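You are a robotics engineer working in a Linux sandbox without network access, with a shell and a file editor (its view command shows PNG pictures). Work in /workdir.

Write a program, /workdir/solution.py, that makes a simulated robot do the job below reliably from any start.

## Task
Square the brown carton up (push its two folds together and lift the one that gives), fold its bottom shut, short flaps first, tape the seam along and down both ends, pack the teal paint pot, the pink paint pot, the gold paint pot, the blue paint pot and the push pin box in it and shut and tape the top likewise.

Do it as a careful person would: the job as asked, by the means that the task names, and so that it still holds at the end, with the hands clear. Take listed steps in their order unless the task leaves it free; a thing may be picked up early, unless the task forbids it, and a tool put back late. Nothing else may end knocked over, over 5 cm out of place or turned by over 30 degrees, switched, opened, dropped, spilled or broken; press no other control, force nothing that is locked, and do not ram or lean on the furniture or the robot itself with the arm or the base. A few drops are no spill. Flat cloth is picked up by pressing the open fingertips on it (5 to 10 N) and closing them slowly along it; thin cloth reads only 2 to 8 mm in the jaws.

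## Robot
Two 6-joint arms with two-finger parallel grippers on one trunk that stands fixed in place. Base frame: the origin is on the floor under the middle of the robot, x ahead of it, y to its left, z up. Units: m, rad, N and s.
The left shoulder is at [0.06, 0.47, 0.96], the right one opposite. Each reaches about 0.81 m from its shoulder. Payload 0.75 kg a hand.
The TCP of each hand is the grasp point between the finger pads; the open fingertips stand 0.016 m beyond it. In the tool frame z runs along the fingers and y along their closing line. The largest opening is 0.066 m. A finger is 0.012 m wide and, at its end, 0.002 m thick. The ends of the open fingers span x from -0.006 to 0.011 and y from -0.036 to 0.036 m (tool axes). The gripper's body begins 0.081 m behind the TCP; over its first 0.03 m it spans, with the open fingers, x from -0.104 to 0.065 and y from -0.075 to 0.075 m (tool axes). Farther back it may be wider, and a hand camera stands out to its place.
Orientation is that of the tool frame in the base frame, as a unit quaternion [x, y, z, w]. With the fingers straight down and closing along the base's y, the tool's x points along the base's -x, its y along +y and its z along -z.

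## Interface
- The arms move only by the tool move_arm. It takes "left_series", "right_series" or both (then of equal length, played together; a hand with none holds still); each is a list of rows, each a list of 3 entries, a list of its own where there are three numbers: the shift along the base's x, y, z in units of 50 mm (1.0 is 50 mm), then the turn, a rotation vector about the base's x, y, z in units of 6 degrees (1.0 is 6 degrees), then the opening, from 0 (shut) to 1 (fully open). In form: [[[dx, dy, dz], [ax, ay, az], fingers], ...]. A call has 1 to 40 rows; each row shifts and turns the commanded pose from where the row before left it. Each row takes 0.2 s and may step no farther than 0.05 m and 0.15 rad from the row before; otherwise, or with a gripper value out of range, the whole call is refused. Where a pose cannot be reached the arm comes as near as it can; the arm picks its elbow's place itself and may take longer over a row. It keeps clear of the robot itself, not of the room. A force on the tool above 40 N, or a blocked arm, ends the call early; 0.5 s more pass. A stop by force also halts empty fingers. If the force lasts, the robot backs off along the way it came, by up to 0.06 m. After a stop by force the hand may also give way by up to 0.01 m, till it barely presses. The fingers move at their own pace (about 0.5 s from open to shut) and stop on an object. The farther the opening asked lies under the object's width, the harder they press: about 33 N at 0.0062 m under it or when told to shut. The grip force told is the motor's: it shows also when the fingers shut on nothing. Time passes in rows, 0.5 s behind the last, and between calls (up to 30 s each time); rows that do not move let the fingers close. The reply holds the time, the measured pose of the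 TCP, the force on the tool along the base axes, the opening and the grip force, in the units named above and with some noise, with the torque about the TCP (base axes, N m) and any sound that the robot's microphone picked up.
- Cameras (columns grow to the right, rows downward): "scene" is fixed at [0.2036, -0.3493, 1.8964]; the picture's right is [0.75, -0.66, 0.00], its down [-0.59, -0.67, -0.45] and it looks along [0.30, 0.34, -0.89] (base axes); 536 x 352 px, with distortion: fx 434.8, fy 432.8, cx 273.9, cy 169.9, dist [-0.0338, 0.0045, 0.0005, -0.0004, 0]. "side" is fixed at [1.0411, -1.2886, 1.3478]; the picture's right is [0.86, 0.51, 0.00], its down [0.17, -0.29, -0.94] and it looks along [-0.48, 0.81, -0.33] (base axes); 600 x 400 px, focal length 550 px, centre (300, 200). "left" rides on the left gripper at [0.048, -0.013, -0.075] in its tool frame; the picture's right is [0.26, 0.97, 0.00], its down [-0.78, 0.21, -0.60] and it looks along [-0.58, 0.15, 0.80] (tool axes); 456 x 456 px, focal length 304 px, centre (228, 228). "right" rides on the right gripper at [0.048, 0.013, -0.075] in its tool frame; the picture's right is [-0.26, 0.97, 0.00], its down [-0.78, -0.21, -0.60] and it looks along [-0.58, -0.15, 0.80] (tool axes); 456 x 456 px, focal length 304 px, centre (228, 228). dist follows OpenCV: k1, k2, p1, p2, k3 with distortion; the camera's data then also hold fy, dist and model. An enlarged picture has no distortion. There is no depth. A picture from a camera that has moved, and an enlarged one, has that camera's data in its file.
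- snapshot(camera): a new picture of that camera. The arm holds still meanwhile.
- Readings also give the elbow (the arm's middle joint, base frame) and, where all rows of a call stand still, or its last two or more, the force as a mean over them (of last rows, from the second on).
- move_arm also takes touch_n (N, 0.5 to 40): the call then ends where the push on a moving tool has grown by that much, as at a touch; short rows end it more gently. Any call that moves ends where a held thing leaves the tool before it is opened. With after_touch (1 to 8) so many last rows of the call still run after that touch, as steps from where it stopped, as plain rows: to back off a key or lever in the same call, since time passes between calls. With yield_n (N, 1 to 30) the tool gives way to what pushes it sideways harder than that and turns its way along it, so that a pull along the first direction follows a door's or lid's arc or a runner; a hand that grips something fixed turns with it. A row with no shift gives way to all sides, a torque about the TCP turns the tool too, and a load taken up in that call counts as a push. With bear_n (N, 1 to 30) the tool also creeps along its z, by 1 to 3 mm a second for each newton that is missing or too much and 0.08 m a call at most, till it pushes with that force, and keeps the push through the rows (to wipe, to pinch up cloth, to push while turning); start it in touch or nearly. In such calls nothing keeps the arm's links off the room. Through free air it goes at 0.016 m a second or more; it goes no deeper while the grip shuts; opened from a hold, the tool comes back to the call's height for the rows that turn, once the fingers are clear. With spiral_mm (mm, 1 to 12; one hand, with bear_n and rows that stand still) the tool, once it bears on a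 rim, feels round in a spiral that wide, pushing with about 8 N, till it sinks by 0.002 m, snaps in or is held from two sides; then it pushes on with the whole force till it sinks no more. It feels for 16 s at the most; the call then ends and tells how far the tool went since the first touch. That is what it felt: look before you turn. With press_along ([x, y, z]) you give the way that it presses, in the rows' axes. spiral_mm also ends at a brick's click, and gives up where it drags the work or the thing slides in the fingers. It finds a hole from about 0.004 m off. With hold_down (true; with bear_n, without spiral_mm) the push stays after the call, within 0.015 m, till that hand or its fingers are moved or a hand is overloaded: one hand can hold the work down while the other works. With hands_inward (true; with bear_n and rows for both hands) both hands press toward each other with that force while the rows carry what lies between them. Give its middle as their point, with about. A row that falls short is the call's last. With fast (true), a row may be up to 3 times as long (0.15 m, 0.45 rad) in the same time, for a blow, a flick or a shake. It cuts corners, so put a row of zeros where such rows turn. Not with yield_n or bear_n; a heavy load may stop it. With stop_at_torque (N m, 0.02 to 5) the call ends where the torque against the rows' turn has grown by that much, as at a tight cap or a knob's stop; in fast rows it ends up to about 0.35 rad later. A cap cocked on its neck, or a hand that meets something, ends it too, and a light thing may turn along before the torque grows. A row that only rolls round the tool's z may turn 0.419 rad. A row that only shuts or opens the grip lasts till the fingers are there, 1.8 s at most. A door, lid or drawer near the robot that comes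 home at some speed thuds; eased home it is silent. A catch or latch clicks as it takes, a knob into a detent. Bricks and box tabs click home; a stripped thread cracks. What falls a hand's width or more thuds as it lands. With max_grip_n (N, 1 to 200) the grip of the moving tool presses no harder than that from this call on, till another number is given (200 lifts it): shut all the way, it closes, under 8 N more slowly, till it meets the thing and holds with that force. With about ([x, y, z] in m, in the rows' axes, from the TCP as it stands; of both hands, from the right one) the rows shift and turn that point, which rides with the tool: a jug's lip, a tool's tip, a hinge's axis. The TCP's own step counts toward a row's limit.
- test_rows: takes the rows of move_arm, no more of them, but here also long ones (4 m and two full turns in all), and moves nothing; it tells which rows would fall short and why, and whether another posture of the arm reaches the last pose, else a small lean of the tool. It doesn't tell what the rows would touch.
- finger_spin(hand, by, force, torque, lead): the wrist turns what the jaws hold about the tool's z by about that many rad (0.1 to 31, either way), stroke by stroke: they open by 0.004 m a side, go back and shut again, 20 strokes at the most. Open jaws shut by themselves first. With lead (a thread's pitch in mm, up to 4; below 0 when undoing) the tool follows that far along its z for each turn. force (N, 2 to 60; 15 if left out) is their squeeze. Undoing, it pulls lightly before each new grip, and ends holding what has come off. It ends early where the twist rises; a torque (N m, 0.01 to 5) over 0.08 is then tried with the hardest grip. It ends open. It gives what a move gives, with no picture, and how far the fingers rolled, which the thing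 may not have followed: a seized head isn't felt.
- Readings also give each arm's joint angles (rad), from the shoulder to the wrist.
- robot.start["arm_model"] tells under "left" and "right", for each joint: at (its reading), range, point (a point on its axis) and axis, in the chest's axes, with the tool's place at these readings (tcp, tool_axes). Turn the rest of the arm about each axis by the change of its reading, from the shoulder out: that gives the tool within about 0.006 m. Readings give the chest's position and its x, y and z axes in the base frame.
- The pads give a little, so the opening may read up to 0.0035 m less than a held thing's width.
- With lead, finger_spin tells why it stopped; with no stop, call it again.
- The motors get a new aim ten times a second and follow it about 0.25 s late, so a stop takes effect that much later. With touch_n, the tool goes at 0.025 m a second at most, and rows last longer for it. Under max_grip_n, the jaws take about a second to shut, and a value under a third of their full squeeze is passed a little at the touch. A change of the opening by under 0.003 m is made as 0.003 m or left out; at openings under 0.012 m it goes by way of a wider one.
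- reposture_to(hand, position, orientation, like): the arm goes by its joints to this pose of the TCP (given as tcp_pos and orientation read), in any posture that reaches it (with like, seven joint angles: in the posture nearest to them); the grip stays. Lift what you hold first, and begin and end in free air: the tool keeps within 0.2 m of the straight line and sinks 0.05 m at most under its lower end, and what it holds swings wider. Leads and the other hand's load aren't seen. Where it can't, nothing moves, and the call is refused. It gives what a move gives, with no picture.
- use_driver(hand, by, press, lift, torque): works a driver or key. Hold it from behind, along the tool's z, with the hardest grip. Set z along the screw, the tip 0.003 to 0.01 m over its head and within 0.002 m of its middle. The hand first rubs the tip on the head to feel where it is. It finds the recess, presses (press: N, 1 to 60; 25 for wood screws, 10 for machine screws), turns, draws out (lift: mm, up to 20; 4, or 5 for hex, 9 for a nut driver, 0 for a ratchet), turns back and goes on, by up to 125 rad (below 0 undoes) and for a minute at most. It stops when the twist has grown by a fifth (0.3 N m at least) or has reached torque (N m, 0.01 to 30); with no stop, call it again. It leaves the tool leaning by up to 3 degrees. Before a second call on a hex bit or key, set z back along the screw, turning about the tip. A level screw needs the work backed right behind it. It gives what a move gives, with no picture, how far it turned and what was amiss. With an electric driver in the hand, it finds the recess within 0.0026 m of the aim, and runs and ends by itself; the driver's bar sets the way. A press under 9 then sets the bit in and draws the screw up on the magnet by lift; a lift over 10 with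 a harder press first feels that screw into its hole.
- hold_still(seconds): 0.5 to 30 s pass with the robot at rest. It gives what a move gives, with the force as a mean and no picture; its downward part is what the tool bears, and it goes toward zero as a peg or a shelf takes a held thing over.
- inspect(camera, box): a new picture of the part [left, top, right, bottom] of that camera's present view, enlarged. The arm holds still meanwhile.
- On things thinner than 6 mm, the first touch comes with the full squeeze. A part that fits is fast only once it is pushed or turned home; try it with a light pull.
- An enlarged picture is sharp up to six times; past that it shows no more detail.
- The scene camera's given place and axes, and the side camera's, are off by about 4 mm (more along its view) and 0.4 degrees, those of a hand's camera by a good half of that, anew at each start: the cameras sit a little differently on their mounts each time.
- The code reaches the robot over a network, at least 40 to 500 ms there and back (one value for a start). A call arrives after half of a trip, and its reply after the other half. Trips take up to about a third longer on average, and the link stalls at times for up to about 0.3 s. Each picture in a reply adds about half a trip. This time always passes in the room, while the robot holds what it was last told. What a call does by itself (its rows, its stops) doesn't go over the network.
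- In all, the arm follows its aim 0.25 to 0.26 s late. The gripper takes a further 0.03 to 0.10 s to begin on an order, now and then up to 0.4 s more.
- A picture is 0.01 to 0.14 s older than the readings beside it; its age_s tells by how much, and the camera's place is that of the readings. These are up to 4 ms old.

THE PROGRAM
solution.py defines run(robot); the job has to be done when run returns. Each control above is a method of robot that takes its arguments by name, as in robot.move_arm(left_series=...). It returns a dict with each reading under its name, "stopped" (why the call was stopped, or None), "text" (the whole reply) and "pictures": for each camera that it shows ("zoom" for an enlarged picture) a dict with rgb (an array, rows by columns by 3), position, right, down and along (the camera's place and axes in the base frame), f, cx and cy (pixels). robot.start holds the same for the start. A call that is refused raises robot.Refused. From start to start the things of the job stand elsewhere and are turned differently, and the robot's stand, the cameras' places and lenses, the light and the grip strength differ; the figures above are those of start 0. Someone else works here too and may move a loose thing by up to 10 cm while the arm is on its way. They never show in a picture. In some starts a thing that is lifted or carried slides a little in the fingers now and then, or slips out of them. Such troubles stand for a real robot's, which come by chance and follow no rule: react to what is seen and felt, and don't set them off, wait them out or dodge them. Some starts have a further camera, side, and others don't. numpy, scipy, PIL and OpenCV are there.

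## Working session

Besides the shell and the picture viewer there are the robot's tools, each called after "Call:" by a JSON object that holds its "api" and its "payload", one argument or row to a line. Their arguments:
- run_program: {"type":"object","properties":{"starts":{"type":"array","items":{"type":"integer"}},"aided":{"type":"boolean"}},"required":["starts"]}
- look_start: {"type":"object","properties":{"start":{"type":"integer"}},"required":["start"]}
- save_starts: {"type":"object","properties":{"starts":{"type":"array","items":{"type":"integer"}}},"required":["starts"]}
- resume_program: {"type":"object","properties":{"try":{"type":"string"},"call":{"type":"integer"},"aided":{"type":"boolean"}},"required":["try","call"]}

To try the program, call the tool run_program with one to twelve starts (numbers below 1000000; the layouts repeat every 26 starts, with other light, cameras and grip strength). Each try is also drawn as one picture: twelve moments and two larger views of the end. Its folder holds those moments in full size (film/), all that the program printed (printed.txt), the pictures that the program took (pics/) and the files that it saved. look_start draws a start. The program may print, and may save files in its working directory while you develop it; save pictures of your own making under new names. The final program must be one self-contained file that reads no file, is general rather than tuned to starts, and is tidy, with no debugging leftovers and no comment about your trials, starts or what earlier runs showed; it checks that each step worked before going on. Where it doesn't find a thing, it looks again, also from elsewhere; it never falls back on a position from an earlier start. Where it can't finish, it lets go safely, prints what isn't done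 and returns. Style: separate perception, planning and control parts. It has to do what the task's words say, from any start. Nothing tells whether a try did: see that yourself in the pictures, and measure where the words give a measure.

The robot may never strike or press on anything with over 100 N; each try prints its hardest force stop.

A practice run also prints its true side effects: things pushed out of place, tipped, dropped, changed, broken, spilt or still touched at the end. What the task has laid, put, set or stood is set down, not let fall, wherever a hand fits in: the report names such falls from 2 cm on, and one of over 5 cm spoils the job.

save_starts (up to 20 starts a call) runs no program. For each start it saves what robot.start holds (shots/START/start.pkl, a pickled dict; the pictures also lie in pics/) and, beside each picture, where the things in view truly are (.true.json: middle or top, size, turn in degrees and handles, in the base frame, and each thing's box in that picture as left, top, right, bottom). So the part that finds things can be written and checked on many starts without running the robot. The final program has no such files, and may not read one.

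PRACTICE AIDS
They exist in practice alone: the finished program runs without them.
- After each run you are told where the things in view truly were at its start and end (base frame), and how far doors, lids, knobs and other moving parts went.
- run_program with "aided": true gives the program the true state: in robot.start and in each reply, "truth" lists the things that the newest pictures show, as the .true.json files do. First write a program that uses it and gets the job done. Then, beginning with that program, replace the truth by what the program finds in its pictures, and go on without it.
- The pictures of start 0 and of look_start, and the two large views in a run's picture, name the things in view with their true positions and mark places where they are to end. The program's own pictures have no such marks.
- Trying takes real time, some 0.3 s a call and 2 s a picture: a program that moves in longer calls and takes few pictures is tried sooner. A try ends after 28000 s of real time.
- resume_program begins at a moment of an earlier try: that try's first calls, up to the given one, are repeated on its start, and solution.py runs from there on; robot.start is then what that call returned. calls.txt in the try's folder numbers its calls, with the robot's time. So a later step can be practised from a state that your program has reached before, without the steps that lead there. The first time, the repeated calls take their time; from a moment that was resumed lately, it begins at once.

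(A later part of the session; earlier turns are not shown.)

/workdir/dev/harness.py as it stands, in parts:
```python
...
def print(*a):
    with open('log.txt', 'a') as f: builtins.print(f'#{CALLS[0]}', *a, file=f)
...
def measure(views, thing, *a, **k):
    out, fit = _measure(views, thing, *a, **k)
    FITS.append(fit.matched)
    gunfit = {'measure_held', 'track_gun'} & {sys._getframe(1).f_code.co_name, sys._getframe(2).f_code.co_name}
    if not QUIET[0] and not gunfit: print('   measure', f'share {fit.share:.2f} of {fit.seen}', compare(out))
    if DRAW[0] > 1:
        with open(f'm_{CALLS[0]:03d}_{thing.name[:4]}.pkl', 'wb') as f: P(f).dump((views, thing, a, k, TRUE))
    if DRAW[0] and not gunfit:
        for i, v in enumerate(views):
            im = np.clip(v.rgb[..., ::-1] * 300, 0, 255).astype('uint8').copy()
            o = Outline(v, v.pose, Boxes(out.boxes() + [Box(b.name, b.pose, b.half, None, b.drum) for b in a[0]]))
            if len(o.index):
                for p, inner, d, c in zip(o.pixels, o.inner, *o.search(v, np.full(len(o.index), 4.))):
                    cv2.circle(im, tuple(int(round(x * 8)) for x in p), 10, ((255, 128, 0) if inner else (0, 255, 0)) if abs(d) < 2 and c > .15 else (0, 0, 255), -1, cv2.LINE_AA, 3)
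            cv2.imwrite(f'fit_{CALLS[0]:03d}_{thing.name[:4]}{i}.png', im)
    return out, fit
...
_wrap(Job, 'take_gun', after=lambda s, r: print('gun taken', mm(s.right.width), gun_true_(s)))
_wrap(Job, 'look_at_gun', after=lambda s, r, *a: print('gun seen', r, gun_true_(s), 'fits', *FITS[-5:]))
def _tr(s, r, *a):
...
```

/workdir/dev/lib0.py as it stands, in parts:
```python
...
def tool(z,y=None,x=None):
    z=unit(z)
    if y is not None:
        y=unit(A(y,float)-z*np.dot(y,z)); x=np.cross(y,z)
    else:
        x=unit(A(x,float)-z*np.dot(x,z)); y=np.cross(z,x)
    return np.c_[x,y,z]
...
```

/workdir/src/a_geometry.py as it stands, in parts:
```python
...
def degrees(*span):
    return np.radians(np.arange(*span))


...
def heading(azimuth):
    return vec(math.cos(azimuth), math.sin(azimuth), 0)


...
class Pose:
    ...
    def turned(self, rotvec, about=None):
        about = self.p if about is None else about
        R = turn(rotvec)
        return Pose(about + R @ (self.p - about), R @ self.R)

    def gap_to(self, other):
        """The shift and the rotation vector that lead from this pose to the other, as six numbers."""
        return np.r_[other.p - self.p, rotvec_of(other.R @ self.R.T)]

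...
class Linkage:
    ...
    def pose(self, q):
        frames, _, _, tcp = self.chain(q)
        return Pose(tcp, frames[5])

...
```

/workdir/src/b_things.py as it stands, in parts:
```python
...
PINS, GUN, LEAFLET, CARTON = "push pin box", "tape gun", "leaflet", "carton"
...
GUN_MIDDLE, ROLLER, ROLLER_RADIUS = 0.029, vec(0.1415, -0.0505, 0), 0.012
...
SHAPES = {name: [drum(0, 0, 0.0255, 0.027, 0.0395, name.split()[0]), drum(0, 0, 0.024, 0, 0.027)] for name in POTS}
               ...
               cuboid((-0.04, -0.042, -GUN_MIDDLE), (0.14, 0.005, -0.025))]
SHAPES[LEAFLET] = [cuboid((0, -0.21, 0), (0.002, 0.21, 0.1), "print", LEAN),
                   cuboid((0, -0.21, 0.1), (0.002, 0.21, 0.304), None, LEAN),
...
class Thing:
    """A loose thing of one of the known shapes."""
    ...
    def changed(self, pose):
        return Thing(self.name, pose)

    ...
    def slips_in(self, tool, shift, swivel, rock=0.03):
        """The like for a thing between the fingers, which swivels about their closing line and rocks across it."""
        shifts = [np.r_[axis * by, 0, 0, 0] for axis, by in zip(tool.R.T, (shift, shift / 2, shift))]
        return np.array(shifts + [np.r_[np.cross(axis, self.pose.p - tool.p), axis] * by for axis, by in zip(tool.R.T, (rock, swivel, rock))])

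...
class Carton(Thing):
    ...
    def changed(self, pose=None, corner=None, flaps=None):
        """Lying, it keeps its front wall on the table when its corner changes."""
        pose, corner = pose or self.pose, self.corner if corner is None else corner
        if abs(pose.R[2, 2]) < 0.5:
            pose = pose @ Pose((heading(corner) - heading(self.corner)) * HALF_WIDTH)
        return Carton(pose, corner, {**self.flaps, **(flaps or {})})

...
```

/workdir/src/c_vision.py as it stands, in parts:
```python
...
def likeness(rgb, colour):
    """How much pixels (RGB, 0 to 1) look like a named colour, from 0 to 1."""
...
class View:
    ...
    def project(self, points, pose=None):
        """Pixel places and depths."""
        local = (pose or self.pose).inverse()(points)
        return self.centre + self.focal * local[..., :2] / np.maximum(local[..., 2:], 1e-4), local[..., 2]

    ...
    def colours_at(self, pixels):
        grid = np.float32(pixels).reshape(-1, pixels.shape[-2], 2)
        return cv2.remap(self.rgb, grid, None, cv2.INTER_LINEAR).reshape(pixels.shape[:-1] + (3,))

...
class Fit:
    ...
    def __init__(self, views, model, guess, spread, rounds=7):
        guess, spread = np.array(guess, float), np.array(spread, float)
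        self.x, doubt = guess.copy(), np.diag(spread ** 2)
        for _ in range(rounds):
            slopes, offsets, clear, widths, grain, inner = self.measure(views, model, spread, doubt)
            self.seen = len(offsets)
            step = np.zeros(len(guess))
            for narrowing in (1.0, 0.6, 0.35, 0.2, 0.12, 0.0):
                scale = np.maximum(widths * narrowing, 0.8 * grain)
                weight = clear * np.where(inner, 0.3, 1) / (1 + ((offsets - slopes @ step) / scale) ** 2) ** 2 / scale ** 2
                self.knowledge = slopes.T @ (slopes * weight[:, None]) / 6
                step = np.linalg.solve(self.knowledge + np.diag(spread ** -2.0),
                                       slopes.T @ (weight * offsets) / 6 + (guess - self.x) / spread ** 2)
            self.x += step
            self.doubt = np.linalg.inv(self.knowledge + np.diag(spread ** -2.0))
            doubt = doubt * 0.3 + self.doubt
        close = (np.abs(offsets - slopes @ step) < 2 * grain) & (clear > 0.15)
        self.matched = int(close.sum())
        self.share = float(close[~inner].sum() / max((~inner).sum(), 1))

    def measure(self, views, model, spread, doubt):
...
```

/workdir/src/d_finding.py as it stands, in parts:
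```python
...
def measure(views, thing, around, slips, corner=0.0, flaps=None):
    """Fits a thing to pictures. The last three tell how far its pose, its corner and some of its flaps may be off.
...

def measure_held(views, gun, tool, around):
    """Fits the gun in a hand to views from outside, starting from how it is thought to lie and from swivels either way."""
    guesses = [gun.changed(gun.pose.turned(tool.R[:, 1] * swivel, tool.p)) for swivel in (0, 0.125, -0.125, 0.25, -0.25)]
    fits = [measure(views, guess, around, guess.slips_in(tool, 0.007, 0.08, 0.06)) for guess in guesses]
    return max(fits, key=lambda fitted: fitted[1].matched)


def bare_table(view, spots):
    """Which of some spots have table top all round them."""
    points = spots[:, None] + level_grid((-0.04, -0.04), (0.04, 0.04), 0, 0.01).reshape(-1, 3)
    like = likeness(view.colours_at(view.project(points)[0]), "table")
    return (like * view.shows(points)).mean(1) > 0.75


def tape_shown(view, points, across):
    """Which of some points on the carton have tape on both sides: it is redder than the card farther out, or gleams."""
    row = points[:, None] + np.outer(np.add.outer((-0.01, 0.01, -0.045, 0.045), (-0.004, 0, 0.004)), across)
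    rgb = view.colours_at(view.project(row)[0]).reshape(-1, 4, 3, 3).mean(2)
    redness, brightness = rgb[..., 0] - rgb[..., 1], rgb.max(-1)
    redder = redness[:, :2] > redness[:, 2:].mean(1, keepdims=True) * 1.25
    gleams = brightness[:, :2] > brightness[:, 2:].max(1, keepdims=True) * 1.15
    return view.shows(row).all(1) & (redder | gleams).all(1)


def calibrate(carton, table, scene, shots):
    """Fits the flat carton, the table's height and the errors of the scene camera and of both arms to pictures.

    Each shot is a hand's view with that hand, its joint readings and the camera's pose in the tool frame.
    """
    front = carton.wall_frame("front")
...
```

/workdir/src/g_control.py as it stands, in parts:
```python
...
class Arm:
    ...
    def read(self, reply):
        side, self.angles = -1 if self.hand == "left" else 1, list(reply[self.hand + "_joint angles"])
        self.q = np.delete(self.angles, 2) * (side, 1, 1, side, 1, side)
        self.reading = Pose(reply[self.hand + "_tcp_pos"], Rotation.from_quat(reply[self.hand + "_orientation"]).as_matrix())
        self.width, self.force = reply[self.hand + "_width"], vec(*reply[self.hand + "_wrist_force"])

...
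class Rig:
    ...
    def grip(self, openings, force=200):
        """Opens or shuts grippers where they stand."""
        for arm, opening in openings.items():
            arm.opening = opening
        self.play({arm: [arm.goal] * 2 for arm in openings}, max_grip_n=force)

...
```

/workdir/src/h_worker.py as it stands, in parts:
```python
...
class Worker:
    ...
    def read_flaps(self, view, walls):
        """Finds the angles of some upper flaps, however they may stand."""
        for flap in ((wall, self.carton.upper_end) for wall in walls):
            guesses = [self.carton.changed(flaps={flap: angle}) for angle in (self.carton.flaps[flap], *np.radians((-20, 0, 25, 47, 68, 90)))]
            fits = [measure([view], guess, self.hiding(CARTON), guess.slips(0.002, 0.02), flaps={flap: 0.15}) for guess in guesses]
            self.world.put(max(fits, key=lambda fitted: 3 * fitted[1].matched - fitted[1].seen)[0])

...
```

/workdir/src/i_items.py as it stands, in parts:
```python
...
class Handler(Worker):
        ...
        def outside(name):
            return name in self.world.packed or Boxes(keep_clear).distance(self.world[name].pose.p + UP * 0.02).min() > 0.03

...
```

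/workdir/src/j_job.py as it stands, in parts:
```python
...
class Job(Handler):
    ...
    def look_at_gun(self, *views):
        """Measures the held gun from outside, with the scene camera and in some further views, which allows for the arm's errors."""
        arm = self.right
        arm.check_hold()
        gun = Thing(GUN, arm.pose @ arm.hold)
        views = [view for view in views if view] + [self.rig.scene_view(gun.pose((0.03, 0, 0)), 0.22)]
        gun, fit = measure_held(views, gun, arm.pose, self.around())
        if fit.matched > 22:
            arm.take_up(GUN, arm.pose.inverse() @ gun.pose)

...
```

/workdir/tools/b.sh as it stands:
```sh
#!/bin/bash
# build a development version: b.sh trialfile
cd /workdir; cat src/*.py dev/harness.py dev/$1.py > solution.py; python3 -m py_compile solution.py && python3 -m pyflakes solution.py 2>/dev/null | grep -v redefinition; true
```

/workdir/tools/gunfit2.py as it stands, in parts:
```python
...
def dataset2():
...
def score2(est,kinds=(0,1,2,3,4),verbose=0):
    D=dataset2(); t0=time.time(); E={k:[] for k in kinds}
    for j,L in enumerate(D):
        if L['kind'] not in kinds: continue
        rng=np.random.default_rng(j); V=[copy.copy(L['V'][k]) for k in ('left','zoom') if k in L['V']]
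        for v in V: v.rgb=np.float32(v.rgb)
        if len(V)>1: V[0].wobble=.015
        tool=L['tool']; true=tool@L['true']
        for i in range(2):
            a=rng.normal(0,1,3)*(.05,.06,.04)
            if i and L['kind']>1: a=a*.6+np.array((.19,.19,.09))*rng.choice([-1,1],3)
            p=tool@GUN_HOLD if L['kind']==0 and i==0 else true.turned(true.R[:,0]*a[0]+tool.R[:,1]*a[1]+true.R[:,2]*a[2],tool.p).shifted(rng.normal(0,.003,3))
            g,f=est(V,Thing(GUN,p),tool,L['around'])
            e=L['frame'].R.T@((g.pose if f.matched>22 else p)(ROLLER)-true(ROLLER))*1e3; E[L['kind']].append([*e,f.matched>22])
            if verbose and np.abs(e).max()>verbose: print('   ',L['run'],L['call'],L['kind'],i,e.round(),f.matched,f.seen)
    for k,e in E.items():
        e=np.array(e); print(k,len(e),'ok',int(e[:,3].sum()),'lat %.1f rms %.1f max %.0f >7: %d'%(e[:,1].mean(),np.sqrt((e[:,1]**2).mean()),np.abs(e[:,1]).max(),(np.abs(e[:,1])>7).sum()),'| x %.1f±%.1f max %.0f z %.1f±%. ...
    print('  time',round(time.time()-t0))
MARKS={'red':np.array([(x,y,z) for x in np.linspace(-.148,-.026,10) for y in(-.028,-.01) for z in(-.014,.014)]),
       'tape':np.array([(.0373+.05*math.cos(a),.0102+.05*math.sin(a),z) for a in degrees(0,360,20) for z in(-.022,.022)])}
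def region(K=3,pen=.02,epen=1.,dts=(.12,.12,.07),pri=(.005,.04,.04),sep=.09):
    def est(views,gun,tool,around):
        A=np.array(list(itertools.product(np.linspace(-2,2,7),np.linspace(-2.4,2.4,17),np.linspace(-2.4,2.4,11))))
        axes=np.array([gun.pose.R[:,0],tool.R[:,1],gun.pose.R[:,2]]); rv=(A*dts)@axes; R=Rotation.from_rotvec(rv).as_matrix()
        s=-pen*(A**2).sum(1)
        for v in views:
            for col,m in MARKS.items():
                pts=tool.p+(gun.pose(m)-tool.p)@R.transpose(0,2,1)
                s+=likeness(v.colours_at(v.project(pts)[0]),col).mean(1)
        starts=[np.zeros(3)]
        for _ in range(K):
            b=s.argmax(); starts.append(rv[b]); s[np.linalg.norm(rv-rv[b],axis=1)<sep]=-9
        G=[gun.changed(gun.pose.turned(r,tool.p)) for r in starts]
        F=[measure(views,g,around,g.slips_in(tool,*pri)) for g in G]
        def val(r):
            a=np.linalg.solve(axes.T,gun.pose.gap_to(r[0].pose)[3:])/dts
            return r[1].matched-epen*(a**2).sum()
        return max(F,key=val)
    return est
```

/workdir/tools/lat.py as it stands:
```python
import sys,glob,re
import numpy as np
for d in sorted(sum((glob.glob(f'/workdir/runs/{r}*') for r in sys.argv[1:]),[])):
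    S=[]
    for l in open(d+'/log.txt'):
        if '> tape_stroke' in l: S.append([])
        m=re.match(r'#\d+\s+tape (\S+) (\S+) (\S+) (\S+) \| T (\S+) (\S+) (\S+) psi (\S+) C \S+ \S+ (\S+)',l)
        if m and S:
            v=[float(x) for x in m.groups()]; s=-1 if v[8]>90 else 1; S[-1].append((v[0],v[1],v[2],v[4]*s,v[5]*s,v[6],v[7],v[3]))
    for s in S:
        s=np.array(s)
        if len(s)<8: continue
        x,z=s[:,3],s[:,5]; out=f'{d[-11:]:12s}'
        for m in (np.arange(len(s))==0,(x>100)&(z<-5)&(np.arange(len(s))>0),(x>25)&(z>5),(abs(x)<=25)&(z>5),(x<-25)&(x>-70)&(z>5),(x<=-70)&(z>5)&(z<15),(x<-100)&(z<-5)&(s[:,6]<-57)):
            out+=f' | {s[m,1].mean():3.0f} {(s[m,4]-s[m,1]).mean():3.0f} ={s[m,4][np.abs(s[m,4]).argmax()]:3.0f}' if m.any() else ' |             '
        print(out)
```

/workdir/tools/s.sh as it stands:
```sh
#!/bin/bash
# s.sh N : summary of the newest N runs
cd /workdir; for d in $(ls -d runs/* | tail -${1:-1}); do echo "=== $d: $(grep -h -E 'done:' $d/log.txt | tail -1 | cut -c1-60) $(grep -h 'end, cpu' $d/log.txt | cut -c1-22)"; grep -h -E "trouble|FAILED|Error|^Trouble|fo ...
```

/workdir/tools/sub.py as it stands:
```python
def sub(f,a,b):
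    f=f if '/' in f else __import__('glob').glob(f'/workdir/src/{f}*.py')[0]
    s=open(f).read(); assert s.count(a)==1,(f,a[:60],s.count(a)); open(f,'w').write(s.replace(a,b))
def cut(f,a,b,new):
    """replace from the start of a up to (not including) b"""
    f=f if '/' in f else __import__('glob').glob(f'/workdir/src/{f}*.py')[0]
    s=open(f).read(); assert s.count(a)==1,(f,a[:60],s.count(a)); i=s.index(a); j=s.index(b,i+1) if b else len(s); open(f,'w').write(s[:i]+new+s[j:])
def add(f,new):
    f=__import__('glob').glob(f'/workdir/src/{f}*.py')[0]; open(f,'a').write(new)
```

```bash
cd /workdir && cat > /tmp/b.py <<'E'
exec(open('/workdir/tools/gunfit2.py').read())
D=dataset2(); ims=[]
for j,L in enumerate(D):
    if L['kind'] not in (2,3,4) or j%3: continue
    v=copy.copy(L['V']['zoom']); v.rgb=np.float32(v.rgb); tool=L['tool']; true=Thing(GUN,tool@L['true'])
    g,f=measure([v],true,L['around'],true.slips_in(tool,.005,.04,.04))
    e=L['frame'].R.T@(g.pose(ROLLER)-true.pose(ROLLER))*1e3
    sc=lambda p:[round(float(likeness(v.colours_at(v.project(p(m)[None])[0]),c).mean()),2) for c,m in MARKS.items()]
    g2,f2=region(pen=0,epen=0)([v],true,tool,L['around']); e2=L['frame'].R.T@(g2.pose(ROLLER)-true.pose(ROLLER))*1e3
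    print(L['run'][-2:],L['call'],L['kind'],f.matched,f.seen,e.round(),sc(g.pose),'|',f2.matched,f2.seen,e2.round(),sc(g2.pose))
    if L['kind']==2 and len(ims)<4:
        lk=np.dstack([likeness(v.rgb,'tape')*.5,likeness(v.rgb,'tape')*.7,np.maximum(likeness(v.rgb,'red'),likeness(v.rgb,'tape')*.5)])
        ims.append(np.vstack([cv2.resize(np.uint8(np.clip(v.rgb[...,::-1]*255,0,255)),(330,330)),cv2.resize(np.uint8(lk*255),(330,330))]))
cv2.imwrite('view/m.png',np.hstack(ims))
E
OMP_NUM_THREADS=1 python3 /tmp/b.py
```

```text
53 388 3 104 137 [-2.  1.  3.] [0.65, 1.0] | 104 137 [-2.  1.  3.] [0.65, 1.0]
53 552 2 98 134 [-2.  1.  2.] [0.58, 1.0] | 98 134 [-2.  1.  2.] [0.58, 1.0]
54 970 3 94 135 [-1. -2.  3.] [0.72, 1.0] | 94 135 [-1. -2.  3.] [0.72, 1.0]
55 405 2 49 61 [ 2. -1.  0.] [0.78, 0.8] | 53 71 [ 6. -2.  9.] [0.78, 0.82]
55 1214 3 47 66 [ 1. -1.  0.] [0.75, 1.0] | 49 66 [-3. -1. -5.] [0.76, 1.0]
57 1215 2 35 52 [-1. -1. -0.] [0.7, 0.72] | 35 52 [-1. -1. -0.] [0.7, 0.72]
58 934 3 79 91 [-3. -1. -0.] [0.82, 0.98] | 79 91 [-3. -1. -0.] [0.82, 0.98]
59 418 2 100 135 [ 1. -7.  0.] [0.6, 0.94] | 100 135 [ 1. -7.  0.] [0.6, 0.94]
60 425 3 82 110 [-4.  0.  2.] [0.61, 0.91] | 82 110 [-4.  0.  2.] [0.61, 0.91]
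60 995 2 83 112 [-3. -1.  2.] [0.6, 0.9] | 83 112 [-3. -1.  2.] [0.6, 0.9]
62 1020 3 105 138 [ 4. -2.  2.] [0.65, 1.0] | 105 138 [ 4. -2.  2.] [0.65, 1.0]
65 412 2 96 132 [ 5. -2.  1.] [0.6, 0.92] | 96 132 [ 5. -2.  1.] [0.6, 0.92]
65 853 3 88 133 [ 5. -0.  0.] [0.7, 0.87] | 88 133 [ 5. -0.  0.] [0.7, 0.87]
57 433 4 58 81 [0. 1. 1.] [0.36, 0.64] | 58 81 [0. 1. 1.] [0.36, 0.64]
57 571 4 36 55 [-0. -2. -0.] [0.75, 0.68] | 36 55 [-0. -2. -0.] [0.75, 0.68]
57 586 4 40 60 [ 0. -4.  1.] [0.8, 0.44] | 41 60 [ 0. -4.  1.] [0.82, 0.44]
57 808 4 35 53 [-1. -1. -0.] [0.7, 0.73] | 36 54 [-5. -3. -9.] [0.68, 0.71]
57 823 4 37 58 [ 1. -3.  1.] [0.8, 0.36] | 37 58 [ 1. -3.  1.] [0.8, 0.36]
57 439 4 23 50 [-1. -1. -1.] [0.6, 0.63] | 25 51 [ -4. -11.  -3.] [0.57, 0.64]
57 455 4 37 57 [ 0. -0.  0.] [0.33, 0.5] | 37 57 [ 0. -0.  0.] [0.33, 0.5]
57 658 4 35 52 [-1. -0. -0.] [0.68, 0.72] | 35 52 [-1. -0. -0.] [0.68, 0.72]
57 673 4 39 53 [-1. -2. -2.] [0.64, 0.62] | 39 53 [-1. -2. -2.] [0.64, 0.62]
```

View /workdir/view/m.png

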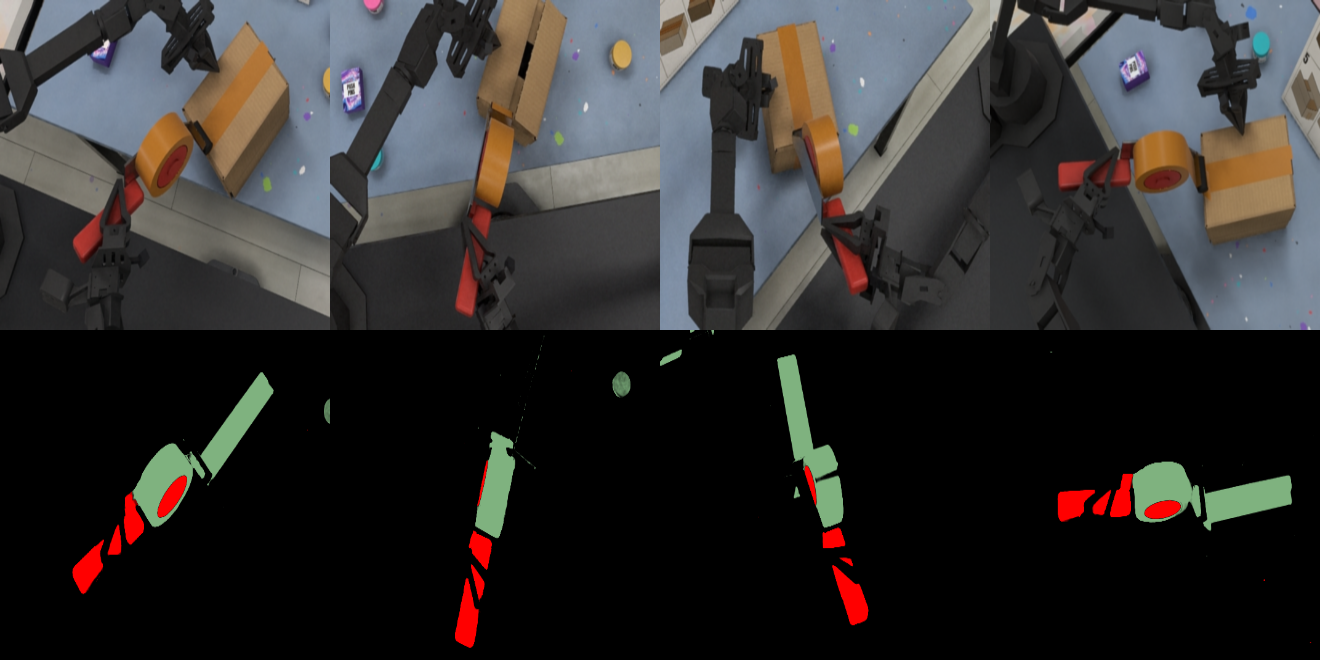

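```bash
cd /workdir && cat >> tools/gunfit2.py <<'E'
def region2(K=3,pen=.02,epen=1.,dts=(.12,.12,.07),pri=(.005,.04,.04),sep=.09,again=1,shrink=0,top=1):
    def est(views,gun,tool,around):
        A=np.array(list(itertools.product(np.linspace(-2.2,2.2,11),np.linspace(-2.4,2.4,21),np.linspace(-2.4,2.4,11))))
        axes=np.array([gun.pose.R[:,0],tool.R[:,1],gun.pose.R[:,2]]); rv=(A*dts)@axes; R=Rotation.from_rotvec(rv).as_matrix()
        s=-pen*(A**2).sum(1)
        for v in views:
            for col,m in MARKS.items():
                pts=tool.p+(gun.pose(m)-tool.p)@R.transpose(0,2,1)
                s+=likeness(v.colours_at(v.project(pts)[0]),col).mean(1)
        starts=[np.zeros(3)]
        for _ in range(K):
            b=s.argmax(); starts.append(rv[b]); s[np.linalg.norm(rv-rv[b],axis=1)<sep]=-9
        def fit(g): return measure(views,g,around,g.slips_in(tool,*pri))
        def val(r):
            a=np.linalg.solve(axes.T,gun.pose.gap_to(r[0].pose)[3:])/dts
            return r[1].matched-epen*(a**2).sum()
        F=sorted((fit(gun.changed(gun.pose.turned(r,tool.p))) for r in starts),key=val,reverse=True)
        for _ in range(again): F=sorted(F+[fit(g) for g,f in F[:top]],key=val,reverse=True)
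        return F[0]
    return est
E
cat > /tmp/a.py <<'E'
exec(open('/workdir/tools/gunfit2.py').read())
import sys
for kw in eval(sys.argv[1]):
    print(kw); score2(region2(**kw),(2,3,4))
E
export OMP_NUM_THREADS=1; python3 /tmp/a.py "[dict(K=5,pen=.003,epen=.2,pri=(.005,.06,.06),again=2),dict(K=8,pen=.003,epen=.2,pri=(.004,.07,.1),again=2,top=2,sep=.12)]" > /tmp/o1 & python3 /tmp/a.py "[dict(K=5,pen=.003,epen=.2,pri=(.004,.07,.1),again=0),dict(K=5,pen=.0,epen=0,pri=(.003,.04,.08),again=1,sep=.12)]" > /tmp/o2; wait; cat /tmp/o1 /tmp/o2
```

```text
{'K': 5, 'pen': 0.003, 'epen': 0.2, 'pri': (0.005, 0.06, 0.06), 'again': 2}
2 40 ok 40 lat -3.5 rms 7.9 max 36 >7: 7 | x 2.0±6.1 max 19 z 4.9±10.4 max 32
3 40 ok 40 lat -2.1 rms 3.8 max 11 >7: 3 | x 1.2±5.3 max 12 z 2.0±8.4 max 26
4 36 ok 35 lat -1.4 rms 11.2 max 47 >7: 12 | x -3.2±6.3 max 27 z -1.6±4.7 max 9
  time 32
{'K': 8, 'pen': 0.003, 'epen': 0.2, 'pri': (0.004, 0.07, 0.1), 'again': 2, 'top': 2, 'sep': 0.12}
2 40 ok 40 lat -2.6 rms 3.5 max 8 >7: 1 | x 1.4±5.1 max 17 z 3.2±8.2 max 32
3 40 ok 40 lat -2.4 rms 3.5 max 10 >7: 2 | x 0.9±5.0 max 13 z 1.6±6.6 max 16
4 36 ok 36 lat -2.0 rms 9.5 max 38 >7: 4 | x -2.2±4.3 max 12 z -1.2±4.3 max 8
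  time 52
{'K': 5, 'pen': 0.003, 'epen': 0.2, 'pri': (0.004, 0.07, 0.1), 'again': 0}
2 40 ok 40 lat -2.7 rms 4.4 max 12 >7: 4 | x 1.4±6.4 max 19 z 3.5±10.4 max 31
3 40 ok 40 lat -1.6 rms 5.2 max 13 >7: 7 | x 1.2±5.6 max 13 z 2.2±8.6 max 30
4 36 ok 35 lat -1.6 rms 9.7 max 38 >7: 8 | x -2.5±4.2 max 14 z -1.5±4.8 max 14
  time 24
{'K': 5, 'pen': 0.0, 'epen': 0, 'pri': (0.003, 0.04, 0.08), 'again': 1, 'sep': 0.12}
2 40 ok 39 lat -2.5 rms 7.6 max 36 >7: 8 | x 0.1±5.2 max 19 z 1.8±8.7 max 36
3 40 ok 40 lat -2.4 rms 6.5 max 28 >7: 7 | x 1.6±5.6 max 16 z 3.4±9.6 max 32
4 36 ok 34 lat -3.5 rms 15.8 max 46 >7: 11 | x -4.5±9.0 max 35 z -1.1±7.5 max 21
  time 28
```

```bash
cd /workdir && cat > /tmp/a.py <<'E'
exec(open('/workdir/tools/gunfit2.py').read())
import sys
for kw in eval(sys.argv[1]):
    print(kw); score2(region2(**kw),eval(sys.argv[2]),verbose=int(sys.argv[3]))
E
export OMP_NUM_THREADS=1; python3 /tmp/a.py "[dict(K=8,pen=.004,epen=.7,dts=(.15,.15,.05),pri=(.004,.07,.1),again=2,top=2,sep=.12)]" "(0,1,2,3,4)" 20 > /tmp/o1 & python3 /tmp/a.py "[dict(K=6,pen=.004,epen=1,dts=(.15,.15,.05),pri=(.005,.09,.1),again=2,top=1,sep=.14)]" "(0,1,2,3,4)" 20 > /tmp/o2; wait; cat /tmp/o1 /tmp/o2
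```

```text
{'K': 8, 'pen': 0.004, 'epen': 0.7, 'dts': (0.15, 0.15, 0.05), 'pri': (0.004, 0.07, 0.1), 'again': 2, 'top': 2, 'sep': 0.12}
    55 423 3 1 [-11. -11. -21.] 61 71
    55 1214 3 0 [13. -3. 23.] 58 100
    57 1215 2 1 [ -5. -50.   1.] 37 100
    60 1011 3 1 [ 6. -3. 24.] 81 130
    147_start57 658 4 1 [ 10. -27.  27.] 24 73
    147_start57 673 4 0 [-18. -25.   4.] 42 94
0 56 ok 56 lat 0.0 rms 3.2 max 11 >7: 3 | x -0.0±3.0 max 8 z 0.5±1.9 max 4
1 54 ok 54 lat -0.3 rms 2.8 max 6 >7: 0 | x -4.6±3.5 max 11 z 1.5±2.6 max 8
2 40 ok 40 lat -3.5 rms 8.6 max 50 >7: 2 | x 0.7±4.3 max 8 z 2.1±5.6 max 19
3 40 ok 40 lat -2.5 rms 4.3 max 11 >7: 5 | x 1.5±5.1 max 13 z 2.7±8.6 max 24
4 36 ok 36 lat -2.0 rms 7.0 max 27 >7: 3 | x -2.0±4.9 max 18 z -0.8±6.7 max 27
  time 143
{'K': 6, 'pen': 0.004, 'epen': 1, 'dts': (0.15, 0.15, 0.05), 'pri': (0.005, 0.09, 0.1), 'again': 2, 'top': 1, 'sep': 0.14}
    55 584 2 1 [-16.  -8. -23.] 63 72
    147_start57 439 4 1 [-20.  20. -15.] 19 53
    147_start57 658 4 1 [  7. -35.  32.] 26 99
0 56 ok 56 lat 0.2 rms 3.3 max 11 >7: 4 | x -0.2±3.2 max 9 z 0.5±1.9 max 4
1 54 ok 54 lat -0.4 rms 2.8 max 7 >7: 0 | x -4.3±3.3 max 10 z 1.5±2.4 max 8
2 40 ok 40 lat -2.6 rms 3.5 max 8 >7: 1 | x 0.9±4.7 max 16 z 2.2±6.6 max 23
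3 40 ok 40 lat -1.7 rms 3.2 max 9 >7: 1 | x 1.7±3.9 max 8 z 2.6±6.1 max 17
4 36 ok 35 lat -1.3 rms 8.2 max 35 >7: 6 | x -2.1±4.8 max 20 z -0.4±7.5 max 32
  time 103
```

```bash
cd /workdir && sed -i 's/            return r\[1\].matched-epen\*(a\*\*2).sum()$/            return r[1].matched-miss*(r[1].seen-r[1].matched)-epen*(a**2).sum()/; s/def region2(K=3,/def region2(miss=.5,K=3,/; s/def region(K=3,/def region(miss=0,K=3,/; s/f.matched>22/(f.matched>18 and f.share>.45)/g' tools/gunfit2.py
export OMP_NUM_THREADS=1; python3 /tmp/a.py "[dict(miss=.5,K=6,pen=.004,epen=1,dts=(.15,.15,.05),pri=(.005,.09,.1),again=2,top=1,sep=.14)]" "(0,1,2,3,4)" 20 > /tmp/o1 & python3 /tmp/a.py "[dict(miss=.3,K=8,pen=.004,epen=1.5,dts=(.15,.15,.05),pri=(.005,.08,.09),again=2,top=1,sep=.12)]" "(0,1,2,3,4)" 20 > /tmp/o2; wait; cat /tmp/o1 /tmp/o2
```

```text
{'miss': 0.5, 'K': 6, 'pen': 0.004, 'epen': 1, 'dts': (0.15, 0.15, 0.05), 'pri': (0.005, 0.09, 0.1), 'again': 2, 'top': 1, 'sep': 0.14}
    55 584 2 1 [-16.  -8. -23.] 63 72
    147_start57 658 4 1 [  5. -42.  32.] 24 53
0 56 ok 54 lat 0.4 rms 3.7 max 12 >7: 5 | x -0.4±3.2 max 9 z 0.4±2.0 max 4
1 54 ok 53 lat -0.4 rms 2.8 max 6 >7: 0 | x -4.4±3.3 max 10 z 1.5±2.5 max 8
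2 40 ok 40 lat -2.6 rms 3.5 max 8 >7: 1 | x 0.8±4.6 max 16 z 1.9±6.4 max 23
3 40 ok 40 lat -2.3 rms 3.3 max 10 >7: 1 | x 1.6±4.2 max 11 z 2.8±6.3 max 17
4 36 ok 35 lat -2.3 rms 8.4 max 42 >7: 5 | x -1.9±3.9 max 12 z -0.6±7.0 max 32
  time 99
{'miss': 0.3, 'K': 8, 'pen': 0.004, 'epen': 1.5, 'dts': (0.15, 0.15, 0.05), 'pri': (0.005, 0.08, 0.09), 'again': 2, 'top': 1, 'sep': 0.12}
    55 584 2 1 [-15.  -7. -21.] 62 71
    60 425 3 1 [ 7. -6. 24.] 88 120
    147_start57 658 4 1 [  5. -42.  32.] 26 75
0 56 ok 56 lat 0.1 rms 3.2 max 11 >7: 3 | x 0.1±2.9 max 6 z 0.4±2.0 max 4
1 54 ok 52 lat -0.3 rms 2.8 max 7 >7: 0 | x -4.1±4.5 max 19 z 1.6±2.5 max 7
2 40 ok 40 lat -2.1 rms 3.6 max 8 >7: 2 | x 0.4±4.6 max 15 z 1.3±6.9 max 21
3 40 ok 40 lat -1.5 rms 3.3 max 10 >7: 1 | x 1.4±4.8 max 12 z 2.0±7.5 max 24
4 36 ok 35 lat -1.8 rms 8.0 max 42 >7: 3 | x -1.8±3.3 max 7 z -0.6±7.1 max 32
  time 120
```

```bash
cd /workdir && PYTHONPATH=tools python3 - <<'E'
from sub import *
cut('d','def measure_held','def bare_table','''def measure_held(views, gun, tool, around):
    """Fits the gun in a hand to views from outside.

    It may have rolled, swivelled or rocked in the fingers, so the fit also starts from some such turns that put its parts on their colours.
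    """
    doubts = np.array([gun.pose.R[:, 0] * 0.15, tool.R[:, 1] * 0.15, gun.pose.R[:, 2] * 0.05])
    shares = np.array(list(itertools.product(*(np.linspace(-2.3, 2.3, count) for count in (11, 21, 11)))))
    turns, scores = shares @ doubts, -0.004 * (shares ** 2).sum(1)
    for view, (colour, marks) in itertools.product(views, GUN_MARKS.items()):
        points = tool.p + (gun.pose(marks) - tool.p) @ Rotation.from_rotvec(-turns).as_matrix()
        scores += likeness(view.colours_at(view.project(points)[0]), colour).mean(1)

    def fitted(guess):
        return measure(views, guess, around, guess.slips_in(tool, 0.005, 0.08, 0.09))

    def merit(result):
        return result[1].merit - 1.5 * (np.linalg.solve(doubts.T, gun.pose.gap_to(result[0].pose)[3:]) ** 2).sum()

    results = [fitted(gun)]
    for _ in range(8):
        likeliest = turns[scores.argmax()]
        results.append(fitted(gun.changed(gun.pose.turned(likeliest, tool.p))))
        scores[np.linalg.norm(turns - likeliest, axis=1) < 0.12] = -np.inf
    for _ in range(2):
        results.append(fitted(max(results, key=merit)[0]))
    return max(results, key=merit)


''')
sub('c','''        self.matched = int(close.sum())
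''','''        self.matched = int(close.sum())
        self.merit = self.matched - 0.4 * (self.seen - self.matched)
''')
sub('h','key=lambda fitted: 3 * fitted[1].matched - fitted[1].seen','key=lambda fitted: fitted[1].merit')
sub('b','''SHAPES[LEAFLET] =''','''GUN_MARKS = {"red": np.array(list(itertools.product(np.linspace(-0.148, -0.026, 10), (-0.028, -0.01), (-0.014, 0.014)))),
             "tape": np.array([heading(angle) * 0.05 + (0.0373, 0.0102, z) for angle in degrees(0, 360, 20) for z in (-0.022, 0.022)])}
SHAPES[LEAFLET] =''')
sub('j','        if fit.matched > 22:\n','        if fit.matched > 18 and fit.share > 0.45:\n')
sub('/workdir/dev/harness.py',"gunfit = {'measure_held', 'track_gun'}","gunfit = {'measure_held', 'track_gun', 'fitted'}")
sub('/workdir/dev/harness.py',"'fits', *FITS[-5:]))","'fit', *HELD))\nHELD = []; _mh = measure_held\ndef measure_held(*a):\n    r = _mh(*a); HELD[:] = r[1].matched, r[1].seen; return r")
E
sed -i "s/ fits'/ fit'/" tools/gunset.py
cat > /tmp/a.py <<'E'
exec(open('/workdir/tools/gunfit2.py').read())
import sys
score2(measure_held,eval(sys.argv[1]),verbose=20)
E
export OMP_NUM_THREADS=1; python3 /tmp/a.py "(0,1)" > /tmp/o1 & python3 /tmp/a.py "(2,3,4)" > /tmp/o2; wait; cat /tmp/o1 /tmp/o2; tools/b.sh t
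```

```text
0 56 ok 55 lat -0.1 rms 3.3 max 11 >7: 3 | x -0.2±2.9 max 8 z 0.5±1.9 max 6
1 54 ok 52 lat -0.4 rms 2.9 max 7 >7: 0 | x -4.2±4.7 max 19 z 1.6±2.4 max 7
  time 80
    60 409 2 1 [10. -7. 29.] 88 127
    60 425 3 1 [ 8. -7. 25.] 83 114
    147_start57 439 4 0 [ -2. -28.   5.] 23 51
    147_start57 658 4 1 [16.  8. 26.] 28 53
2 40 ok 40 lat -2.5 rms 3.6 max 7 >7: 1 | x 0.7±4.7 max 11 z 1.9±7.1 max 29
3 40 ok 40 lat -1.5 rms 3.5 max 11 >7: 2 | x 0.9±5.1 max 13 z 1.8±7.6 max 25
4 36 ok 35 lat -1.0 rms 6.6 max 28 >7: 5 | x -1.4±4.4 max 16 z -0.6±6.4 max 26
  time 44
```

Call:
{"api": "resume_program", "payload": {
  "try": "141_start57",
  "call": 314,
  "aided": true
}}

```text
start 57: the program ran to its end; ended at 1497 s after 401 calls; force stops 0; side effects: none; picture: runs/148_start57/film.png
truly, at the start (base frame, m): brown carton middle [0.475, 0.01, 0.742], turned -105.0 degrees; teal paint pot middle [0.556, 0.215, 0.76], turned -73.0 degrees; brown carton inside top [0.434, 0.021, 0.818], turned -105.0 degrees; pink paint pot middle [0.674, 0.346, 0.76], turned -45.0 degrees; gold paint pot middle [0.657, -0.217, 0.76], turned -73.0 degrees; blue paint pot middle [0.7, -0.296, 0.76], turned -94.0 degrees; push pin box middle [0.381, 0.287, 0.757], turned -58.0 degrees; brown carton back bottom flap middle [0.352, -0.111, 0.751], turned to 0.0 degrees (shut 90.0, open 0.0); brown carton right bottom flap middle [0.348, -0.142, 0.744], turned to -0.0 degrees (shut 90.0, open 0.0); brown carton back wall middle [0.435, -0.134, 0.751], turned to 178.0 degrees (shut 90.0, open 0.0); brown carton front bottom flap middle [0.392, 0.033, 0.742], turned to 0.0 degrees (shut 90.0, open 0.0); brown carton back top flap middle [0.518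, -0.157, 0.751], turned to 0.0 degrees (shut 90.0, open 0.0); brown carton left bottom flap middle [0.404, 0.061, 0.748], turned to 0.0 degrees (shut 90.0, open 0.0); brown carton left wall middle [0.483, 0.039, 0.748], turned to 2.0 degrees (shut 90.0, open 0.0); brown carton front top flap middle [0.558, -0.013, 0.742], turned to 0.0 degrees (shut 90.0, open 0.0); brown carton left top flap middle [0.563, 0.017, 0.748], turned to 0.0 degrees (shut 90.0, open 0.0)
truly, at the end (base frame, m): brown carton middle [0.385, -0.119, 0.864], turned -32.0 degrees; teal paint pot middle [0.551, 0.381, 0.76], turned -73.0 degrees; brown carton inside top [0.426, -0.054, 0.906], turned -32.0 degrees; pink paint pot middle [0.674, 0.346, 0.76], turned -45.0 degrees; gold paint pot middle [0.657, -0.217, 0.76], turned -73.0 degrees; blue paint pot middle [0.7, -0.296, 0.76], turned -94.0 degrees; push pin box middle [0.325, 0.356, 0.757], turned -57.0 degrees; red tape gun middle [0.547, -0.434, 0.769], turned 19.0 degrees
truly, parts that move: brown carton back bottom flap turns from 90 (shut) to 0 (open) degrees: 0 at the start, 0 to 90.3 on the way, 90.3 at the end; brown carton right bottom flap turns from 90 (shut) to 0 (open) degrees: -0 at the start, -0 to 90.2 on the way, 90 at the end; brown carton back wall turns from 90 (shut) to 0 (open) degrees: 178 at the start, 91.4 to 178 on the way, 91.5 at the end; brown carton front bottom flap turns from 90 (shut) to 0 (open) degrees: 0 at the start, 0 to 90.3 on the way, 90.2 at the end; brown carton back top flap turns from 90 (shut) to 0 (open) degrees: 0 at the start, -0.8 to 1.8 on the way, -0.1 at the end; brown carton left bottom flap turns from 90 (shut) to 0 (open) degrees: 0 at the start, 0 to 90.1 on the way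, 90 at the end; brown carton left wall turns from 90 (shut) to 0 (open) degrees: 2 at the start, 2 to 88.6 on the way, 88.5 at the end; brown carton front top flap turns from 90 (shut) to 0 (open) degrees: 0 at the start, 0 to 2.4 on the way, 1.4 at the end
```

```bash
cd /workdir && cat > tools/near.sh <<'E'
#!/bin/bash
# near.sh RUN : the near end of each stroke
grep -E "  tape -?[0-9]|gun seen|heard: snap|redness|> put_back" /workdir/runs/$1*/log.txt | awk '/tape -1[1-9][0-9] /{f=1} /> put_back/{f=0} /redness/{if (r++%2==0) print; next} f' | sed 's/ C [0-9]* -[0-9]* -[0-9]*//; s/gun seen None | hold [^r]*//; s/EST [^r]*/E /; s/ grip.*//; s/     */ /' | cut -c1-90 | head -${2:-50}
E
chmod +x tools/near.sh; tools/s.sh 1; python3 tools/lat.py 148; tools/near.sh 148 60
```

```text
=== runs/148_start57: #715 done: taping the bottom cpu 33 #715 end, cpu 33.2 TRU
#486 tape_holds left False
#486 trouble with taping the seam: the tape does not lie all along the seam and down both ends
148_start57  |  -1   3 =  2 |   1  -1 = -4 |   1   5 =  9 |  -0   2 =  2 |  -0   2 =  3 |   0   1 =  2 |  -3  -2 =-26
148_start57  |  -1   4 =  3 |   2  -1 =  3 |   1   5 = 12 |   1  -1 = -2 |   1  -1 = -0 |  -0  -0 = -1 |  -0  -3 =-26
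#433 tape -121 1 17 19 | T -111 5 22 psi -70 sw 1.8/0.4
#434 rot 5.0 -33.5 1.3 E rot 6.1 -32.3 4.4 fit 38 55
#435 tape -129 2 -3 19 | T -119 4 -0 psi -70 sw 1.7/0.7
#436 rot 5.4 -33.5 1.4 E rot 6.1 -32.4 4.5 fit 35 54
#437 tape -126 2 -1 19 | T -118 2 2 psi -70 sw 1.6/1.3
#438 rot 4.2 -32.0 2.1 E rot 5.2 -30.6 4.1 fit 36 56
#439 tape -119 3 -6 19 | T -113 -1 3 psi -73 sw -1.9/-0.6
#440 rot 3.7 -29.5 -0.7 E rot 4.0 -28.5 2.8 fit 38 56
#441 tape -124 1 -11 19 | T -113 -1 5 psi -77 sw -2.9/-2.5
#442 rot 3.1 -28.3 -3.5 E rot 5.4 -26.9 -1.5 fit 39 49
#443 tape -125 1 -13 21 | T -114 -0 3 psi -80 sw -4.3/-4.4
#444 rot 3.5 -27.2 -8.0 E rot 4.0 -25.5 -3.3 fit 37 50
#445 tape -123 -0 -15 22 | T -114 2 4 psi -83 sw -5.1/-6.1
#446 rot 3.4 -26.5 -11.1 E rot 3.6 -24.5 -4.3 fit 37 49
#447 tape -123 -1 -19 23 | T -115 -1 5 psi -86 sw -6.3/-7.3
#448 rot 2.8 -25.5 -13.0 E rot 4.6 -23.5 -10.4 fit 44 52
#449 heard: snap 
#449 tape -104 -11 -44 20 | T -136 -26 -104 psi -63 sw -18.2/-11.8
#450 rot -4.7 -16.1 7.1 E rot -5.0 -18.2 -7.3 fit 22 49
#451 tape -131 -2 -13 20 | T -146 -1 -67 psi -64 sw -15.5/-15.2
#452 tape -109 -3 -13 20 | T -122 -2 -67 psi -64 sw -16.3/-16.1
#453 rot -5.2 -16.2 7.2 E rot -6.3 -19.6 -6.5 fit 25 53
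#454 tape -119 -1 -39 20 | T -123 -6 -91 psi -62 sw -15.6/-14.2
#455 rot -5.4 -16.2 7.7 E rot -1.8 -16.8 -5.6 fit 26 46
#456 tape -134 -2 -19 20 | T -135 0 -67 psi -64 sw -15.5/-15.9
#457 tape -119 -2 -19 20 | T -124 2 -71 psi -63 sw -15.3/-16.2
#458 rot -5.0 -16.1 8.2 E rot -2.6 -16.8 -1.7 fit 29 51
#459 tape -120 1 -53 20 | T -123 2 -92 psi -62 sw -15.2/-15.7
#460 rot -5.3 -16.0 8.1 E rot -4.9 -16.2 4.1 fit 34 46
#461 tape -131 -2 -51 20 | T -132 -5 -70 psi -64 sw -15.5/-15.6
#480 redness 1.9 1.9 1.9 1.9 1.9 1.9 1.9 1.9 1.9 1.9 1.9 1.8 1.4 1.1 1.0 1.0
#484 redness 1.9 1.9 1.9 1.9 1.9 1.9 1.9 1.9 1.9 2.0 1.9 1.8 1.1 1.0 1.0 1.0
#677 tape -120 2 16 19 | T -112 4 18 psi -69 sw 1.8/0.7
#678 rot 5.2 -34.3 1.7 E rot 5.9 -33.2 4.1 fit 39 54
#679 tape -129 0 -6 19 | T -120 1 -5 psi -69 sw 1.6/0.7
#680 rot 5.8 -34.2 1.1 E rot 6.9 -33.0 3.7 fit 39 53
#681 tape -122 -1 -12 20 | T -122 -26 -21 psi -66 sw -8.5/0.1
#682 rot -6.1 -23.8 6.6 E rot -4.6 -22.3 8.7 fit 38 54
#683 tape -131 -2 -6 20 | T -134 -0 -6 psi -65 sw -8.5/-9.6
#684 tape -119 0 -11 20 | T -121 2 -10 psi -66 sw -8.5/-9.6
#685 rot -6.0 -23.7 6.7 E rot -4.6 -22.3 8.7 fit 21 57
#686 tape -119 -0 -27 20 | T -121 2 -27 psi -65 sw -8.5/-9.6
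#687 rot -5.8 -23.7 6.9 E rot -4.6 -22.3 8.7 fit 23 56
#688 tape -121 -0 -46 20 | T -122 1 -45 psi -65 sw -8.7/-9.5
#689 rot -6.0 -23.4 6.9 E rot -4.6 -22.3 8.7 fit 23 56
#690 tape -132 0 -47 20 | T -133 1 -47 psi -65 sw -8.5/-9.4
#691 heard: snap 
#708 redness 1.9 1.9 1.9 1.9 1.9 1.9 1.9 1.9 1.9 1.9 1.8 1.8 1.8 1.8 1.7 1.8
#712 redness 1.9 2.0 1.9 2.0 2.0 1.9 1.9 1.9 2.0 2.0 2.1 2.0 2.0 2.0 2.0 2.0
```

```bash
cd /workdir && for r in 59 65 54 60; do echo == $r; grep -E "  tape -?[0-9]|heard: snap|> put_back|> tape_stroke" runs/138_start$r/log.txt | awk '/> tape_stroke/{f=0; n++; printf "\n"} /> put_back/{f=-1} f==0 && /tape -(8[5-9]|9[0-9]) /{f=1} f==1 && n<=3 {if (/snap/) printf "SNAP "; else {split($0,a,"T "); split(a[2],b," "); printf "(%d,%d) ", -(b[1]<0?-b[1]:b[1]), b[3]}}' | cut -c1-330; echo; done
```

```text
== 59

(-89,12) (-90,22) (-90,23) (-94,21) (-101,21) (-103,23) (-106,23) (-108,20) (-107,22) (-122,14) (-128,1) (-128,-8) (-129,-19) (-120,-34) SNAP (-120,-46) (-131,-43) (-132,-43) (-120,-49) (-118,-57) (-129,-55) SNAP 
(-89,11) (-94,24) (-93,25) (-98,22) (-99,22) (-104,23) (-108,22) (-107,22) (-107,23) (-122,16) (-127,3) (-127,-7) (-127,-17) (-118,-34) (-118,-46) (-132,-42) (-132,-42) SNAP (-117,-46) (-118,-57) (-129,-52) SNAP 
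(-82,12) (-91,12) (-92,23) (-91,23) (-97,23) (-101,24) (-106,23) (-108,22) (-109,22) (-109,22) (-123,16) (-130,0) (-130,-9) (-129,-17) (-118,-32) (-119,-44) (-136,-40) (-136,-40) SNAP (-117,-43) (-117,-55) (-130,-54) SNAP 

== 65

(-89,12) (-90,21) (-88,22) (-94,22) (-98,24) (-101,26) (-107,25) (-109,21) (-109,21) (-122,16) (-128,1) (-128,-8) (-129,-20) (-119,-32) (-130,-30) (-132,-32) (-119,-35) SNAP (-119,-49) (-130,-46) SNAP 
(-90,11) (-90,19) (-89,22) (-96,18) (-98,22) (-102,24) (-109,22) (-109,19) (-109,21) (-121,18) (-126,3) (-127,-6) (-127,-19) (-119,-33) (-118,-39) (-134,-38) (-134,-36) SNAP (-119,-41) (-118,-55) (-129,-52) SNAP 
(-86,12) (-87,22) (-84,23) (-92,20) (-96,24) (-101,26) (-105,28) (-106,28) (-106,26) (-119,22) (-123,7) (-123,-2) (-124,-12) (-119,-27) (-120,-37) (-132,-32) (-134,-32) (-117,-38) (-118,-49) (-129,-49) SNAP 



== 54

(-93,12) (-91,21) (-92,22) (-98,18) (-102,18) (-105,15) (-108,14) (-107,15) (-108,14) (-121,10) (-126,-4) (-127,-15) (-127,-25) (-118,-28) (-120,-37) (-127,-37) (-128,-37) (-121,-40) (-120,-55) (-128,-52) SNAP 
(-87,12) (-94,11) (-95,12) (-96,13) (-103,16) (-109,15) (-114,14) (-113,16) (-112,16) (-112,16) (-127,10) (-133,-7) (-135,-15) (-133,-26) (-123,-35) (-136,-36) (-136,-36) (-124,-39) (-124,-53) (-137,-51) SNAP 

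== 60

(-84,12) (-90,12) (-89,21) (-89,22) (-94,19) (-96,20) (-105,15) (-107,15) (-105,10) (-102,13) (-117,11) (-121,-2) (-121,-12) (-123,-22) (-118,-32) (-124,-31) (-123,-31) (-118,-37) (-119,-61) (-126,-53) SNAP 
(-92,12) (-88,16) (-86,17) (-95,19) (-96,20) (-109,13) (-105,20) (-101,18) (-102,16) (-117,15) (-122,1) (-123,-9) (-123,-19) (-124,-27) (-123,-26) (-124,-25) (-122,-29) (-124,-47) (-130,-49) SNAP 
```

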